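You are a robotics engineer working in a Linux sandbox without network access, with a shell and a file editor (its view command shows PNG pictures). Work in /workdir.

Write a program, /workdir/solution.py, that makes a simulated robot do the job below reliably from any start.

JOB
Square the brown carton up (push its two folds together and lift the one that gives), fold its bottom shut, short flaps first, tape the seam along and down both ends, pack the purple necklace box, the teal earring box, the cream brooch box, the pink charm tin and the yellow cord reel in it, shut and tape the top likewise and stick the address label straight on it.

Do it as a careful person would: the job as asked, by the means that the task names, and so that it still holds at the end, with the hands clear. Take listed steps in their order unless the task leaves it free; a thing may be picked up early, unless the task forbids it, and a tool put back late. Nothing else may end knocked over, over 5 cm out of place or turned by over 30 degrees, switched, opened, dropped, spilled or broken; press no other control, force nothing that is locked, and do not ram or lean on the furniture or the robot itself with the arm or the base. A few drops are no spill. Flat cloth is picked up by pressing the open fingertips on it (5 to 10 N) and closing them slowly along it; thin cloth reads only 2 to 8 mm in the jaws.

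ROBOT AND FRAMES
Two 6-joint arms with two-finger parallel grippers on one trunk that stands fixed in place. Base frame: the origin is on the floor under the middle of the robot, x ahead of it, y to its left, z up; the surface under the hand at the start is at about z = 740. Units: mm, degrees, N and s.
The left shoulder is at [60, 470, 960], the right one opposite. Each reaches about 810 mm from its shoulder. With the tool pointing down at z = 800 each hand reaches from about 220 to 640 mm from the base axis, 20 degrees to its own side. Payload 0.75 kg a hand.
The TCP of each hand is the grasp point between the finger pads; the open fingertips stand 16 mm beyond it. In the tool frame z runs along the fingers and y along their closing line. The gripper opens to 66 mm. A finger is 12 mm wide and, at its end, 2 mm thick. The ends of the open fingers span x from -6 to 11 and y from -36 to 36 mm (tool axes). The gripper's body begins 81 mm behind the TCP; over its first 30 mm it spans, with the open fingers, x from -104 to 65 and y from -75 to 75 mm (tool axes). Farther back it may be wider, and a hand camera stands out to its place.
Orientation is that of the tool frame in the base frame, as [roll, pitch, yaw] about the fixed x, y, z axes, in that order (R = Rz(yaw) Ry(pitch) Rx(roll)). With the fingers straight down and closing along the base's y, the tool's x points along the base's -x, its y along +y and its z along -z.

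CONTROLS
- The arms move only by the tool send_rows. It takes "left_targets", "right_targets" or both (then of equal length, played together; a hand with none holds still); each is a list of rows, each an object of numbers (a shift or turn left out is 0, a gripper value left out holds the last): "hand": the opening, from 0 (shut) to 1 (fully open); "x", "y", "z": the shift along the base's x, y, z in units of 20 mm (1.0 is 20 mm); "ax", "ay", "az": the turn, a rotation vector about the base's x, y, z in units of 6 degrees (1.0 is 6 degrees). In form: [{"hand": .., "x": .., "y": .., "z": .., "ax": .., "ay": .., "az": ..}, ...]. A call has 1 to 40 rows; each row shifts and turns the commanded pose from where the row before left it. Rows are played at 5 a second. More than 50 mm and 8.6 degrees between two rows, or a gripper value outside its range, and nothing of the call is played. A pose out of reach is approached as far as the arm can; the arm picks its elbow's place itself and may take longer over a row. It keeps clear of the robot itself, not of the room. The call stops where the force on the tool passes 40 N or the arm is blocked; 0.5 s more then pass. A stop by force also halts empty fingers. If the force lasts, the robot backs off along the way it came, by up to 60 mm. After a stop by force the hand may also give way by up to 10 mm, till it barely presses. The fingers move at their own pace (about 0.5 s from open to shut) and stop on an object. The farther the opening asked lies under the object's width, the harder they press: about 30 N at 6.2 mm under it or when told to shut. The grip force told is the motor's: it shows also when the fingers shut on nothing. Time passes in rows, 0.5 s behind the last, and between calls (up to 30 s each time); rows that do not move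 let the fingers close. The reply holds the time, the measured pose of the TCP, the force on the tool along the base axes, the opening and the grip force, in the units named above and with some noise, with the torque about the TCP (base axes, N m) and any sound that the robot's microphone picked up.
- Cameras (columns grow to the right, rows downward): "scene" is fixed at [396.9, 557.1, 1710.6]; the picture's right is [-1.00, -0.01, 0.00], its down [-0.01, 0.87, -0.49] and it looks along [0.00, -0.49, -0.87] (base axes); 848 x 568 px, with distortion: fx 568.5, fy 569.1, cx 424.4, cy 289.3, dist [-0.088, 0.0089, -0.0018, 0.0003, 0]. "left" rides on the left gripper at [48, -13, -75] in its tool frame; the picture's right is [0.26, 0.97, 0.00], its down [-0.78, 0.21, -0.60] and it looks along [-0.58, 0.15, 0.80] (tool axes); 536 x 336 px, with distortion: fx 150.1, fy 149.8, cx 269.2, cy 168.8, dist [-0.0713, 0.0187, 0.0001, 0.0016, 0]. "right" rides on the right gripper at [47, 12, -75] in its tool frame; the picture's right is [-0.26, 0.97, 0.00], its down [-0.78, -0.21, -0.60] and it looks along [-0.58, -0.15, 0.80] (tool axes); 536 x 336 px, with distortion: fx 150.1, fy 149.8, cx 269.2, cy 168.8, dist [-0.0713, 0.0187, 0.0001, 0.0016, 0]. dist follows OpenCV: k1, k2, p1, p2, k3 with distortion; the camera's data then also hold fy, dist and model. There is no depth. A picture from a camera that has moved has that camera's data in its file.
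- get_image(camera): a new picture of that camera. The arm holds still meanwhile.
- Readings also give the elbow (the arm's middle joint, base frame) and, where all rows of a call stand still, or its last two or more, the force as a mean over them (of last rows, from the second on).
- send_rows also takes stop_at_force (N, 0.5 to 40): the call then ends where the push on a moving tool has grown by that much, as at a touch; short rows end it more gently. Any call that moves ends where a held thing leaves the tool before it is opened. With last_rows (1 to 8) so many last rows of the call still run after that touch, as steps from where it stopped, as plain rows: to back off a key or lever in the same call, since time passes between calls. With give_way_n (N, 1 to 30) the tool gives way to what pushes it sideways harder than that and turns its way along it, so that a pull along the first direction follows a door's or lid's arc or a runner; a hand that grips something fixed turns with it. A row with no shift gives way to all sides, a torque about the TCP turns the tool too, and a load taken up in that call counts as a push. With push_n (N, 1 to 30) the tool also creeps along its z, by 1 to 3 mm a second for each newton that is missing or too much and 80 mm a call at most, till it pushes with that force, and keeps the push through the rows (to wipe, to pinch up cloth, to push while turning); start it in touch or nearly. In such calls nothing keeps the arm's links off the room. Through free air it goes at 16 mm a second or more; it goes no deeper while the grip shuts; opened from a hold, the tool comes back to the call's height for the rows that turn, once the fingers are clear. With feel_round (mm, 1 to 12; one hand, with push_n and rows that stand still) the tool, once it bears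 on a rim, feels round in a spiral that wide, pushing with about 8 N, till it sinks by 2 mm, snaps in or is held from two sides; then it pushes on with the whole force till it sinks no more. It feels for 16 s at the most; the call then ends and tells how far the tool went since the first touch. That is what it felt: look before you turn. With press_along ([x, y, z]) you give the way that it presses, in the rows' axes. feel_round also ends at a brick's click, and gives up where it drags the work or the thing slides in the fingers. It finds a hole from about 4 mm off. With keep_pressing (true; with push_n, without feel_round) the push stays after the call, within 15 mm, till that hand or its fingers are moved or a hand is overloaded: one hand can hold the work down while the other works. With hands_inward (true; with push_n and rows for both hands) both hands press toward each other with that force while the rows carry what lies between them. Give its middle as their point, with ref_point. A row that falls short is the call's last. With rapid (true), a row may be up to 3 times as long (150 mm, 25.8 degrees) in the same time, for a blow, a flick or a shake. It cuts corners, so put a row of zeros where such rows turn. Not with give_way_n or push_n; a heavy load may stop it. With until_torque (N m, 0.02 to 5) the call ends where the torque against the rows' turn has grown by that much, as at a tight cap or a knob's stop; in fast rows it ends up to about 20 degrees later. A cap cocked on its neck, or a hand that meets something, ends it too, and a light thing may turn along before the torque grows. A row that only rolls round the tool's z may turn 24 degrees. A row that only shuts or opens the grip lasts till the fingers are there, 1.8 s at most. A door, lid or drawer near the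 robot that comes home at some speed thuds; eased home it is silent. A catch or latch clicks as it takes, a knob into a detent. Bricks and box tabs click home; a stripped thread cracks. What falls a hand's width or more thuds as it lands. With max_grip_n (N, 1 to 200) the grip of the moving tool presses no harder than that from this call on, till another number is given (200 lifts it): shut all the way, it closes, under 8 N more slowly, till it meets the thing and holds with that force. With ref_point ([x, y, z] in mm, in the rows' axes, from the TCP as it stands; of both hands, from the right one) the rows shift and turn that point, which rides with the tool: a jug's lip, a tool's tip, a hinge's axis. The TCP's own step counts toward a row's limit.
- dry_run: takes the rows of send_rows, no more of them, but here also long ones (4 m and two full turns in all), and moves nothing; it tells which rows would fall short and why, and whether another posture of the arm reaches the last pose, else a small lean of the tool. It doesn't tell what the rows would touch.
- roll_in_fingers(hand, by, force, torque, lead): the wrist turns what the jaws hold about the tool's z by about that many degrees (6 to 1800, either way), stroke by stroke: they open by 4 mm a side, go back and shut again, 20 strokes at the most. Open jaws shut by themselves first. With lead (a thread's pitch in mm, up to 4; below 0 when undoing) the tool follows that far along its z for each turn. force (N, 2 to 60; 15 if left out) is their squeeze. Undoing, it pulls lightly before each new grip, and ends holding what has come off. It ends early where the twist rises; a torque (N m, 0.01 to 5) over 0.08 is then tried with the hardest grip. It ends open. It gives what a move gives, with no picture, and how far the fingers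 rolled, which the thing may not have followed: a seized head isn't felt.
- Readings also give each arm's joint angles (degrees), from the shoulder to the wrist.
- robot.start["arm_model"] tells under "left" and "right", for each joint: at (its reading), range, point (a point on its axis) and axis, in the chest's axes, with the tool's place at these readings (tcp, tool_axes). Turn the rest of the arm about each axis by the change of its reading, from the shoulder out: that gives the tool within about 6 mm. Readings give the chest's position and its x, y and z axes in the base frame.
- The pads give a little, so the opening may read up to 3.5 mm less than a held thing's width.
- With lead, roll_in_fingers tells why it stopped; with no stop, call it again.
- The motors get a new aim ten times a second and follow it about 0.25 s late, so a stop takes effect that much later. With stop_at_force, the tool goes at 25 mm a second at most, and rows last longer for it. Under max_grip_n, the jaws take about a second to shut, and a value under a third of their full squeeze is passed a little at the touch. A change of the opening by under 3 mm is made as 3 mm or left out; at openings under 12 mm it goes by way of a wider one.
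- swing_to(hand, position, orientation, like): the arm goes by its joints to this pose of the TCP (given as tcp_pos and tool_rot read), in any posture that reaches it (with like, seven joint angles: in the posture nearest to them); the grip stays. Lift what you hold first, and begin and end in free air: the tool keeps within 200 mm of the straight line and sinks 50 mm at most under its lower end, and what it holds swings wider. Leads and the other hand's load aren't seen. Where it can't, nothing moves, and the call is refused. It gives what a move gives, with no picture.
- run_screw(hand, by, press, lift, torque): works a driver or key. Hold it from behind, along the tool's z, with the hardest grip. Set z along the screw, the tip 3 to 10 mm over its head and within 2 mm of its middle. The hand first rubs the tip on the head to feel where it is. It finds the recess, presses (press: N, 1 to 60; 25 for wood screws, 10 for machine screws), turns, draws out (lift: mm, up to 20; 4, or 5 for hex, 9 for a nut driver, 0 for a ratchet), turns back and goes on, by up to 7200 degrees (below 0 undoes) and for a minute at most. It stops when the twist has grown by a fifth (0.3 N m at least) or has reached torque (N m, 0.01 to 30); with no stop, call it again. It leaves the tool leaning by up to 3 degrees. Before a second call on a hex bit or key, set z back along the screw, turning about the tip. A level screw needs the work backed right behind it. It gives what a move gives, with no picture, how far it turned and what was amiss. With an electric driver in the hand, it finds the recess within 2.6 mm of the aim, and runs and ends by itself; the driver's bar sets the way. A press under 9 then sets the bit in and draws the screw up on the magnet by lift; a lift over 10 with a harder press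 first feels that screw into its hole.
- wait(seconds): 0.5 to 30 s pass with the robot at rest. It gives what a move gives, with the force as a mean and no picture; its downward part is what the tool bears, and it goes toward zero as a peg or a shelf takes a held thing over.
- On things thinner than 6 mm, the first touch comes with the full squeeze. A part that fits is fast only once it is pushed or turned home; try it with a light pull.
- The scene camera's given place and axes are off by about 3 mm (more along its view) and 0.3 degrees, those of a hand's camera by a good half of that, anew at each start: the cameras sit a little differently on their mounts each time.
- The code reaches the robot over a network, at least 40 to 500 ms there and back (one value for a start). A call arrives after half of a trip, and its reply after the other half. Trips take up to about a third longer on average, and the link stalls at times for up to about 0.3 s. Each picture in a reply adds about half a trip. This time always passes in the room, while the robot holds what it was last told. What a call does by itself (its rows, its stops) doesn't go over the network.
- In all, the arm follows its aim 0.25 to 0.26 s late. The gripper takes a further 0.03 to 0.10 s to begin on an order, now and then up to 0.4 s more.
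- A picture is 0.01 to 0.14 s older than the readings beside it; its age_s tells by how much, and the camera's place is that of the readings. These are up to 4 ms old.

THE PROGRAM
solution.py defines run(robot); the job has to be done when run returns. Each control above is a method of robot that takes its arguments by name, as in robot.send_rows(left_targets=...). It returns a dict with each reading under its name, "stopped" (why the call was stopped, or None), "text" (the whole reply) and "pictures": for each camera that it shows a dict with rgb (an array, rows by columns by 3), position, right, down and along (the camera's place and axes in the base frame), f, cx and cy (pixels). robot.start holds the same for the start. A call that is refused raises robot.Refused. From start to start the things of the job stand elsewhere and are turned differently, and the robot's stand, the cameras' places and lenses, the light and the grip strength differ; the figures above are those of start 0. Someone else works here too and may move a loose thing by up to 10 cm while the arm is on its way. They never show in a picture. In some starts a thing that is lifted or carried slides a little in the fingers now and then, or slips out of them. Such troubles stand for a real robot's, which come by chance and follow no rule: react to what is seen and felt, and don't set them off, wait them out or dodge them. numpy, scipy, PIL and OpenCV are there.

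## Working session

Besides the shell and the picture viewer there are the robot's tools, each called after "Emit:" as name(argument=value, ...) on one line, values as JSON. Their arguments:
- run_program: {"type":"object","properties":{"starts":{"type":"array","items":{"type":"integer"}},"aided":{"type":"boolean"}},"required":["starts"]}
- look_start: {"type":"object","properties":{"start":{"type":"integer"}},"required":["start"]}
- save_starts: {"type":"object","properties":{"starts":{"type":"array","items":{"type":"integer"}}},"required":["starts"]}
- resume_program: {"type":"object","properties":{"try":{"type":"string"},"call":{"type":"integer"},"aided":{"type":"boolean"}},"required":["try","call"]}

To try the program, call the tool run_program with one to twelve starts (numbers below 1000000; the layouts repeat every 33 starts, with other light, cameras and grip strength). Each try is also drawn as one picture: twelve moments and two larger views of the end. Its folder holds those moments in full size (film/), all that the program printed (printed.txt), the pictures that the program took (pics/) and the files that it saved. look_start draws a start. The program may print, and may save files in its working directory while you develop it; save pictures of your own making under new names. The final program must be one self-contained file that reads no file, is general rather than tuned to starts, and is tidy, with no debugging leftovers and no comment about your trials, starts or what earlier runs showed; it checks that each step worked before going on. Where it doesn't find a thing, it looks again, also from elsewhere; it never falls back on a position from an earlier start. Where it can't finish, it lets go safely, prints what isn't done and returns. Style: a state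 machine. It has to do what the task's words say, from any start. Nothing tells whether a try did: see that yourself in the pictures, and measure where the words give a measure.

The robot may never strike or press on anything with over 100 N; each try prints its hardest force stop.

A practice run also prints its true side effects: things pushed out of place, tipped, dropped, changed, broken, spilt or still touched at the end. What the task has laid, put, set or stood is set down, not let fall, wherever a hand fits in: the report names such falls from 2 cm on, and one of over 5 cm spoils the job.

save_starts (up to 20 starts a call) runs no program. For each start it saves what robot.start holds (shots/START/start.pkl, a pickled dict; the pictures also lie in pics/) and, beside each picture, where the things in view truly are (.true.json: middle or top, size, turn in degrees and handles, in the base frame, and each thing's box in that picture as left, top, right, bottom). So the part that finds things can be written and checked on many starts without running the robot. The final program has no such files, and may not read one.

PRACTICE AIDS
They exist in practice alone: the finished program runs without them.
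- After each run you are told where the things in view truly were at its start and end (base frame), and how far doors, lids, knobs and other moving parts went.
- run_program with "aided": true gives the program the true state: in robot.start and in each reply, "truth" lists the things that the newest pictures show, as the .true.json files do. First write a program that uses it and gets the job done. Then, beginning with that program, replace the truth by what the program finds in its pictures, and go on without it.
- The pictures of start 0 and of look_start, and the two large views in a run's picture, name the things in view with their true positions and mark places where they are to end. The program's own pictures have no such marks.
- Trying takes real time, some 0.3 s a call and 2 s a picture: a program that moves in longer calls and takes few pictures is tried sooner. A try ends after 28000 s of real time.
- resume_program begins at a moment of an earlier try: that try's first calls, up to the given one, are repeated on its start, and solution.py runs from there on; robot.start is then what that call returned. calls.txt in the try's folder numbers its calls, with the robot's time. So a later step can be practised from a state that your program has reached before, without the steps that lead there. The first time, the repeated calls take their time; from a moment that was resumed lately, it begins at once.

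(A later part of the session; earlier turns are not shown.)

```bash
        hands.free(left=shifted(grip, Z * 22), step=12)
        hands.move(left=grip, step=6)
        if arm.at[2, 3] > grip[2, 3] + 6:
            raise Trouble(f"a finger has come down on the {thing.name}")
        self.seize(2 * thing.parts[0].half[:2] @ np.abs(grip[:3, 1] @ thing.T[:3, :2]).round() if not thing.parts[0].drum else 2 * thing.parts[0].half[0],
                   "left", max_grip_n=14, rest=6)
        self.homes[thing.name] = thing.T
        arm.opening, arm.load, arm.hold = arm.jaws, thing, inv(arm.at) @ thing.T
        hands.move(left=shifted(grip, Z * 55), step=12)

    def put(self, way, opening):
        """The left hand takes what it holds down along some poses, lets go and comes back."""
        hands, arm = self.hands, self.arm["left"]
        hands.move(left=way[0], step=12)
        hands.free(left=way[1], step=12)
        hands.move(left=way[2:], step=7)
        self.hands.show('down', 'l')
        if arm.jaws < arm.opening - 8:
            raise Trouble(f"the {arm.load.name} has slipped out")
        if arm.at[2, 3] > way[-1][2, 3] + 12:
            raise Trouble(f"the {arm.load.name} does not go down")
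        arm.load.T, arm.load = arm.at @ arm.hold, None
        hands.grip(left=opening, max_grip_n=200)
        hands.move(left=way[::-1], step=12)

    def set_down(self, T):
        down = shifted(T @ inv(self.arm["left"].hold), Z)
        self.hands.travel(left=shifted(down, Z * 55), step=35)
        self.put([shifted(down, Z * 55), shifted(down, Z * 22), down], OPEN)

    def way_in(self, name, tilt, sign):
        """The poses that take one of the goods to its place in the carton, clear of where the short flaps will swing."""
        seam, (along, across, up) = seam_frame(self.carton), SLOTS[name]
        tip = FLOOR + up + 2 * SHAPES[name][0].half[2] - 8 - seam[2, 3]
        R = aim(-Z, x=Y * sign) @ rot(Y, tilt)
        return [seam @ fingertips((along * share, across, max(tip, z)), R) for share, z in ((0.4, 55), (0.4, 15), (0.4, -15), (1, -40), (1, -99))]

    def take_goods(self):
        """Picks up the next of the goods, with a grip that leaves room to set it down in the carton."""
        name = GOODS[len(self.packed)]
        thing = self.sight("left", name, lambda thing: self.overlook("left", thing))
        half = thing.parts[0].half

        def grip(yaw, tilt):
            return thing.T @ fingertips(Z * (half[2] - 10), rot(Z, yaw) @ aim(-Z, x=X) @ rot(Y, tilt))

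        yaws = range(0, 360, 30) if thing.parts[0].drum else (0, 180)
        taking = {(yaw, tilt): self.room_to_take(thing, grip(yaw, tilt)) for yaw in yaws for tilt in (0, 10, -10)}
        if max(taking.values()) < 3:
            return self.bring_near(thing)
        putting = {(tilt, sign): self.rate({"left": self.way_in(name, tilt, sign)}, GOODS + ("bottom flap", "table"), 2 * half[1] + 8) + 3
                   for tilt in (0, 10, -10) for sign in (1, -1)}
        (yaw, tilt, sign), room = best([(yaw, tilt, sign) for tilt, sign in putting for yaw in yaws],
                                       lambda choice: min(taking[choice[:2]], putting[choice[1:]]), 8)
        self.note(name, yaw, tilt, sign, room)
        self.stowing = tilt, sign, inv(grip(yaw, tilt)) @ thing.T
        self.pick(thing, grip(yaw, tilt))
        return "stow_goods"

    def stow_goods(self):
        """Sets what the left hand holds down in the carton."""
        arm, (tilt, sign, meant) = self.arm["left"], self.stowing
        name = arm.load.name
        self.approach({"left": self.way_in(name, tilt, sign)[0]}, None)
        self.eyes.held("left")
        slip = (meant - arm.hold)[:3, 3] * [1, 0, 1]
        self.put([T @ pose(slip) for T in self.way_in(name, tilt, sign)], 2 * SHAPES[name][0].half[1] + 8)
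        self.packed.append(name)
        return "check"

''')
s=s.replace('''        self.seize(2 * thing.parts[0].half[:2] @ np.abs(grip[:3, 1] @ thing.T[:3, :2]).round() if not thing.parts[0].drum else 2 * thing.parts[0].half[0],
                   "left", max_grip_n=14, rest=6)''','''        self.seize(2 * thing.parts[0].half[np.abs(grip[:3, 1] @ thing.T[:3, :2]).argmax()], "left", max_grip_n=14, rest=6)''')
s=s.replace('''        self.hands.travel(**poses, jaws={side: opening for side in poses})
        carton = self.eyes''','''        self.hands.travel(**poses, jaws={side: opening for side in poses if not self.arm[side].load}, step=35 if self.arm["left"].load else 45)
        carton = self.eyes''')
sub("    def ground(self","    def bring_near","")
s=s.replace("self.ground(","self.room.ground(")
sub("        down = shifted(goal @ inv(thing.T) @ grip, Z)","    # ------------------------------------------------------------ labelling",'''        self.note("bring near", thing.name, grip[2, :3], room, goal[:3, 3], space)
        self.stowing = None
        self.pick(thing, grip)
        self.homes[thing.name] = goal
        return "shift_goods"

    def shift_goods(self):
        self.set_down(self.homes[self.arm["left"].load.name])
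        return "take_goods"

''')
s=s.replace('''        return "return_gun" if self.arm["right"].load else "stow_goods" if self.arm["left"].load else "lay_label" if self.pinched else "check"''','''        if self.arm["left"].load:
            return "stow_goods" if self.stowing else "shift_goods"
        return "return_gun" if self.arm["right"].load else "lay_label" if self.pinched else "check"''')
sub("        self.pinched, room = best(choices",None,'''        choice, room = best(choices, lambda choice: self.rate({"right": way(choice)}, ("label",), 46), 6)
        self.note(choice, room)
        near, grip, *away = way(choice)
        hands.travel(right=near, jaws={"right": 46})
        self.still_there("right", label)
        hands.free(right=backed(grip, 25), step=10)
        hands.move(right=grip, step=6)
        hands.grip(right=0, rest=6)
        hands.move(right=away, step=6)
        if self.eyes.shows(self.eyes.look("right"), apply(label.T, [(x, y, 0) for x in range(-20, 51, 10) for y in range(-30, 31, 10)]), WHITE):
            raise Trouble("the label is still on the feeder")
        self.pinched, self.labelled = choice, False
        return "lay_label"

    def dabbing(self):
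        """The left hand's pose over a point along the label."""
        def on(along, up, choice):
            toward, lean, sign = choice
            return self.label_place @ fingertips((along, 0, up), aim(leaning(rot(Z, toward) @ X, lean), x=X * sign))

        choice, room = best([(toward, lean, sign) for toward in (0, 180) for lean in (22, 15) for sign in (1, -1)],
                            lambda choice: self.rate({"left": [on(25, 50, choice), on(52, 0, choice), on(-52, 0, choice)]}, ("carton", "label"), 36), 6)
        self.note(choice, room)
        return functools.partial(on, choice=choice)

    def lay_label(self):
        """Lets the label's hanging end touch the carton and lays the rest out from there; the left hand pins it while the right lets go."""
        hands, seam = self.hands, seam_frame(self.carton)
        _, slant, sign = self.pinched

        def way(place):
            return [place @ shifted(pinch(40, slant, sign), vec(99 - 99 * cosd(a), 0, 99 * sind(a) + 3)) for a in (70, 55, 45, 35, 25, 15, 5)]

        places = [seam @ pose(Y * 26 * side, rot(Z, turn)) for turn in (180, 0) for side in (1, -1)]
        place, room = best(places, lambda place: self.rate({"right": way(place)}, ("label",), 0), 4)
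        self.note((inv(seam) @ place)[:2, 3], room)
        poses = way(place)
        hands.travel(right=shifted(poses[0], Z * 35), step=25, but=("label",))
        self.approach({}, None)
        for T in poses:
            hands.free(right=T, step=6)
        self.label_place = place
        on = self.dabbing()
        hands.travel(left=on(25, 40), jaws={"left": 36}, but=("label",))
        hands.free(left=on(25, 12), step=10)
        hands.move(left=on(25, 0), step=4, rest=0)
        hands.move(push={"left": -Z * 10}, least=4)
        self.pinched = None
        hands.move(right=shifted(self.arm["right"].goal, Z * 5), jaws={"right": 16}, rest=4)
        hands.move(right=[shifted(self.arm["right"].goal, place[:3, :3] @ d) for d in (vec(-20, 0, 0), vec(-45, 0, 8), vec(-60, 0, 50))], step=4)
        hands.move(left=shifted(self.arm["left"].goal, Z * 50), push={"left": 0 * Z}, step=10)
        return "check"

    def smooth_label(self):
        """The left hand dabs the label down from end to end; wiping would drag the carton."""
        hands, on = self.hands, self.dabbing()
        self.approach({"left": on(DABS[0], 40)}, 36)
        for along in DABS:
            hands.move(left=[on(along, 12), on(along, 0)], step=10, rest=0)
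            hands.move(push={"left": -Z * 12}, least=3)
            hands.move(left=on(along, 12), push={"left": 0 * Z}, step=6, rest=0)
        hands.move(left=on(DABS[-1], 50), step=10)
        self.labelled = True
        return "check"


def run(robot):
    hands = Mover(robot)
    job = Job(hands, Eyes(hands))
    while job.state:
        job.step()
''')
s=s.replace("DABS = (47, 9, -9, -28, -47)","DABS = (47, 28, 9, -9, -28, -47)")
s=s.replace('''        hands.travel(right=shifted(poses[0], Z * 35), step=25, but=("label",))
        self.approach({}, None)
''','''        hands.travel(right=shifted(poses[0], Z * 35), step=25, but=("label",))
        self.still_standing()
''')
sub("    def approach(self","    def sight(",'''    def approach(self, poses, opening):
        self.hands.travel(**poses, jaws={side: opening for side in poses})
        self.still_standing()

    def still_standing(self):
        """Makes sure, just before the hands close in, that the carton is where it was seen."""
        carton = self.eyes.carton(self.eyes.look("scene", *SIDE), [self.carton], False) or self.carton
        off, askew = gap(carton.T, self.carton.T)
        if off > 12 or askew > 5:
            self.things["carton"] = carton
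            raise Trouble("the carton has been moved")
        return carton

''')
s=s.replace('''        self.approach({"left": self.way_in(name, tilt, sign)[0]}, None)
''','''        self.hands.travel(left=self.way_in(name, tilt, sign)[0], step=35)
        self.still_standing()
''').replace('''        seam = seam_frame(self.carton)
        self.things["carton"] = self.eyes.carton(self.eyes.look("scene", *SIDE), [self.carton], False) or self.carton
        if gap(seam, seam_frame(self.carton))[0] > 15:
            raise Trouble("the carton has been moved")
''','''        self.things["carton"] = self.still_standing()
''')
open('job.py','w').write(s)
E
cat > /tmp/devpatch.py <<'E'
s=open('dev.py').read()
a=s.index("class TrueEyes:"); b=s.index("def note(s, *a)")
s=s[:a]+'''class DevEyes(Eyes):
    truth = {}; all = None; G = np.eye(4)
    def look(s, *cams):
        s.truth = {}; return super().look(*cams)
    def take(s, cam):
        r = s.hands.call('get_image', camera=cam); p = r['pictures'][cam]
        s.truth.update({t['name']: t for t in r.get('truth', [])}); s.all = dict(s.all or {}, **s.truth)
        nm = f'{s.hands.n:04d}{cam[0]}_{s.job.state}'
        cv2.imwrite(nm + '.png', p['rgb'][..., ::-1])
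        pickle.dump(dict(pic={k: v for k, v in p.items() if k != 'rgb'}, truth=r.get('truth'), arm=s.hands.arm, things=s.things, error=s.seats[cam], G=s.G, guesses=s.job.guesses), open(nm + '.pkl', 'wb'))
        return View(cam, p, s.arm, s.seats[cam])
    def survey(s, views):
        s.quiet = True; m = super().survey(views); s.quiet = False
        json.dump(s.all, open('layout.json', 'w')); pickle.dump(s.things, open('things.pkl', 'wb'))
        print('grip', [s.arm[h].squeeze for h in SIDE])
        if s.all and not m:
            th = true_things(s.all); th['carton'] = carton_true(s.all); N = [n for n in th if n not in ('feeder', 'board')]
            A = np.array([th[n].T[:3, 3] for n in N]); B = np.array([s.things[n].T[:3, 3] for n in N])
            x = least_squares(lambda x: (apply(pose((x[0], x[1], 0), rot(Z, x[2])), A) - B)[:, :2].ravel(), [0, 0, 0.1], loss='cauchy').x
            s.G = pose((x[0], x[1], 0), rot(Z, x[2])); print('G', fm(x, '%.1f'), 'errors', ' '.join(fm(d) for d in (B - apply(s.G, A))[:, :2]))
        return m
    quiet = False
    def note(s, kind, *a):
        n = f'    [{s.hands.n}]'
        if kind == 'carton':
            c, share, reach = a
            if c is None: print(n, 'CARTON NOT SEEN'); return
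            out = ''
            if 'brown carton' in s.truth or any(k.startswith('brown carton') for k in s.truth):
                t = carton_true(s.truth, c.copy(inv(s.G) @ c.T)); t.T = s.G @ t.T; d = gap(t.T, c.T); e = upper(t); f = [c.flaps[e, w] - t.flaps[e, w] for w in WALLS]
                if d[0] > 4 or d[1] > 2 or abs(t.corner - c.corner) > 3 or (s.job.state == 'check' and c.stands() and e not in s.job.taped and np.abs(f).max() > 6): out = f'ERR {fm(c.T[:3,3]-t.T[:3,3])} {d[1]:.0f} th {c.corner-t.corner:.0f} fl {fm(f)}'
            if out or s.job.state in ('check', 'recover') or gap(c.T, s.things['carton'].T)[0] > 6:
                print(n, f'c={fm(c.T[:3,3])} yaw={heading(c.T[:3,0] if abs(c.T[2,0])<0.7 else c.T[:3,2]):.0f} th={c.corner:.0f} fl={fm([c.flaps[upper(c),w] for w in WALLS])} off=%.0f/%.0f' % gap(c.T, s.things['carton'].T), f'{share:.2f}' + '+' * (reach > 0), out)
        elif kind == 'find':
            name, T, top = a; t = true_things(s.truth).get(name)
            if s.quiet:
                if top < 0.07: print(n, 'weak', name, '%.3f' % top)
            elif T is None: print(n, 'no', name)
            else:
                d = T[:3, 3] - apply(s.G, t.T[:3, 3]) if t else 0 * Z; m = np.linalg.norm(T[:3, 3] - s.things[name].T[:3, 3])
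                if np.linalg.norm(d) > 4 or m > 5 or top < 0.06: print(n, name, 'ERR', fm(d), 'moved %.0f' % m, '%.3f' % top)
        elif kind == 'held':
            name, T, x, share = a; out = ''
            if name == 'gun' and 'red tape gun' in s.truth: out = 'ERR ' + fm(apply(T, ROLLER) - apply(s.G @ gun_true(s.truth['red tape gun'], T), ROLLER))
            elif name in true_things(s.truth): out = 'ERR ' + fm(T[:3, 3] - apply(s.G, true_things(s.truth)[name].T[:3, 3]))
            print(n, 'held', fm(x), '%.2f' % share, out)
        elif kind == 'label':
            S = inv(seam_frame(s.things['carton'])); L = S @ a[0]; t = s.truth.get('address label'); out = ''
            if t: out = f"true {fm(apply(S @ s.G, t['centre']))} yaw {wrap(t['yaw'] + heading((S @ s.G)[:3, 0]), 90):.0f} z {fm(t['foot_top_z'])}"
            print(n, 'label', fm(L[:2, 3]), 'yaw %.1f' % wrap(heading(L[:3, 0]), 180), '%.2f' % a[1], out)
        else: print(n, kind, *(('%.2f' % x if isinstance(x, float) else txt(x)) for x in a))
'''+s[b:]
s=s.replace("job = Job(hands, TrueEyes(hands))","job = Job(hands, DevEyes(hands))").replace(" and job.state != 'give_up'","").replace("if job.state == 'check': return","if job.state in ('check', None): return")
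s=s.replace("""    job.hands.play({'left': [(job.arm['left'].aimed, job.arm['left'].push)]}, {})
""","""    job.hands.play({'left': [(job.arm['left'].aimed, job.arm['left'].push)]}, {}); job.eyes.truth = {}
""")
open('dev.py','w').write(s)
s=open('mock.py').read()
a=s.index("class MockEyes:"); b=s.index("def layout")
s=s[:a]+'''class MockEyes:
    def __init__(s, hands, truth): s.hands = hands; s.things = hands.room.things; s.truth = truth
    def look(s, *a): return [0]
    def survey(s, views):
        if 'carton' in s.truth: s.things.update(s.truth); return
        s.things.update(true_things(s.truth)); s.things['carton'] = carton_true(s.truth); s.things['easel'] = Thing('easel', pose((690, -50, TABLE)))
    def carton(s, *a, **k): return s.things['carton']
    def thing(s, *a): return True
    def held(s, *a, **k): return True
    def tape_on(s, *a): return True
    def shows(s, *a): return False
    def label_on(s, v, T): return T
Job.seize = lambda s, w, *sides, **o: s.hands.grip(**{h: w for h in sides})
'''+s[b:]
s=s.replace("def layout(n):\n","def layout(n):\n    if os.path.exists(f'/workdir/layouts/{n}.pkl'): return pickle.load(open(f'/workdir/layouts/{n}.pkl', 'rb'))\n")
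s=s.replace("seen[st] > 7","seen[st] > 9").replace("st == 'pack'","'goods' in st").replace("        try: job.state = getattr(job, st)()","        job.tries[st, len(job.taped), len(job.packed)] += 1\n        try: job.state = getattr(job, st)()").replace("a.jaws = a.opening; a.lost","a.jaws = a.opening; a.force = 0 * Z; a.lost")
open('mock.py','w').write(s)
E
python3 /tmp/devpatch.py; cat > ../solution.py <<'E'
import sys; sys.path[:0]=['/workdir/src','/workdir/exp']
from dev import *
def run(robot):
    out=sys.stdout; sys.stdout=open('log.txt','w',buffering=1)
    j=begin(robot); drive(j)
    sys.stdout=out; print(j.state, j.taped, len(j.packed), j.labelled)
E
NOTE=1 timeout 550 python3 mock.py "[2,3]" stand_up v 2>&1 | grep -v "^ *{l" | cut -c1-150
```

```text
2 survey {} 2.0s cpu, 36 s
2 check {} 0.2s cpu, 3 s
      room -23.0 4.5 380.0,-30.0 70.0
      ((7, 0), (7, 0)) 15.3
2 make_room {} 4.8s cpu, 11 s
2 check {} 0.1s cpu, 2 s
2 make_room {} 0.0s cpu, 0 s
      pinched {l:748.0 r:748.0} {l:434.8,146.9,747.0 r:308.3,-200.7,766.5}
      15 -5.0
      25 -5.0
      35 -5.0
      45 -5.0
      60 -5.0
      80 -5.0
      100 -5.0
2 square {} 1.4s cpu, 52 s
2 check {} 0.1s cpu, 2 s
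3 survey {} 1.0s cpu, 36 s
3 check {} 0.1s cpu, 3 s
      room -17.8 1.2 420.0,20.0 70.0
      ((7, 0), (7, 0)) 15.2
3 make_room {} 4.7s cpu, 11 s
3 check {} 0.1s cpu, 2 s
      room 1.2 1.2 420.0,20.0 70.0
3 make_room {} 4.5s cpu, 0 s
      pinched {l:748.0 r:748.0} {l:474.8,196.9,747.0 r:348.3,-150.7,766.5}
      15 -5.0
      25 -5.0
      35 -5.0
      45 -5.0
      60 -5.0
      80 -5.0
      100 -5.0
3 square {'necklace box l': 5, 'board l': 7, 'gun r': 1} 1.3s cpu, 51 s
3 check {} 0.1s cpu, 2 s
```

```bash
cd /workdir; ls; wc -l src/*.py; cat solution.py
```

```text
exp
layouts
mont.py
old
pics
runs
shots
solution.py
src
start0
states
v
   235 src/arms.py
   173 src/bodies.py
    34 src/camtools.py
   156 src/dev.py
   104 src/dev0.py
   102 src/edges.py
   262 src/eyes.py
   174 src/geom.py
   864 src/job.py
    61 src/mock.py
   192 src/room.py
   167 src/sight.py
    62 src/vision0.py
   146 src/ways.py
  2732 total
import sys; sys.path[:0]=['/workdir/src','/workdir/exp']
from dev import *
def run(robot):
    out=sys.stdout; sys.stdout=open('log.txt','w',buffering=1)
    j=begin(robot); drive(j)
    sys.stdout=out; print(j.state, j.taped, len(j.packed), j.labelled)
```

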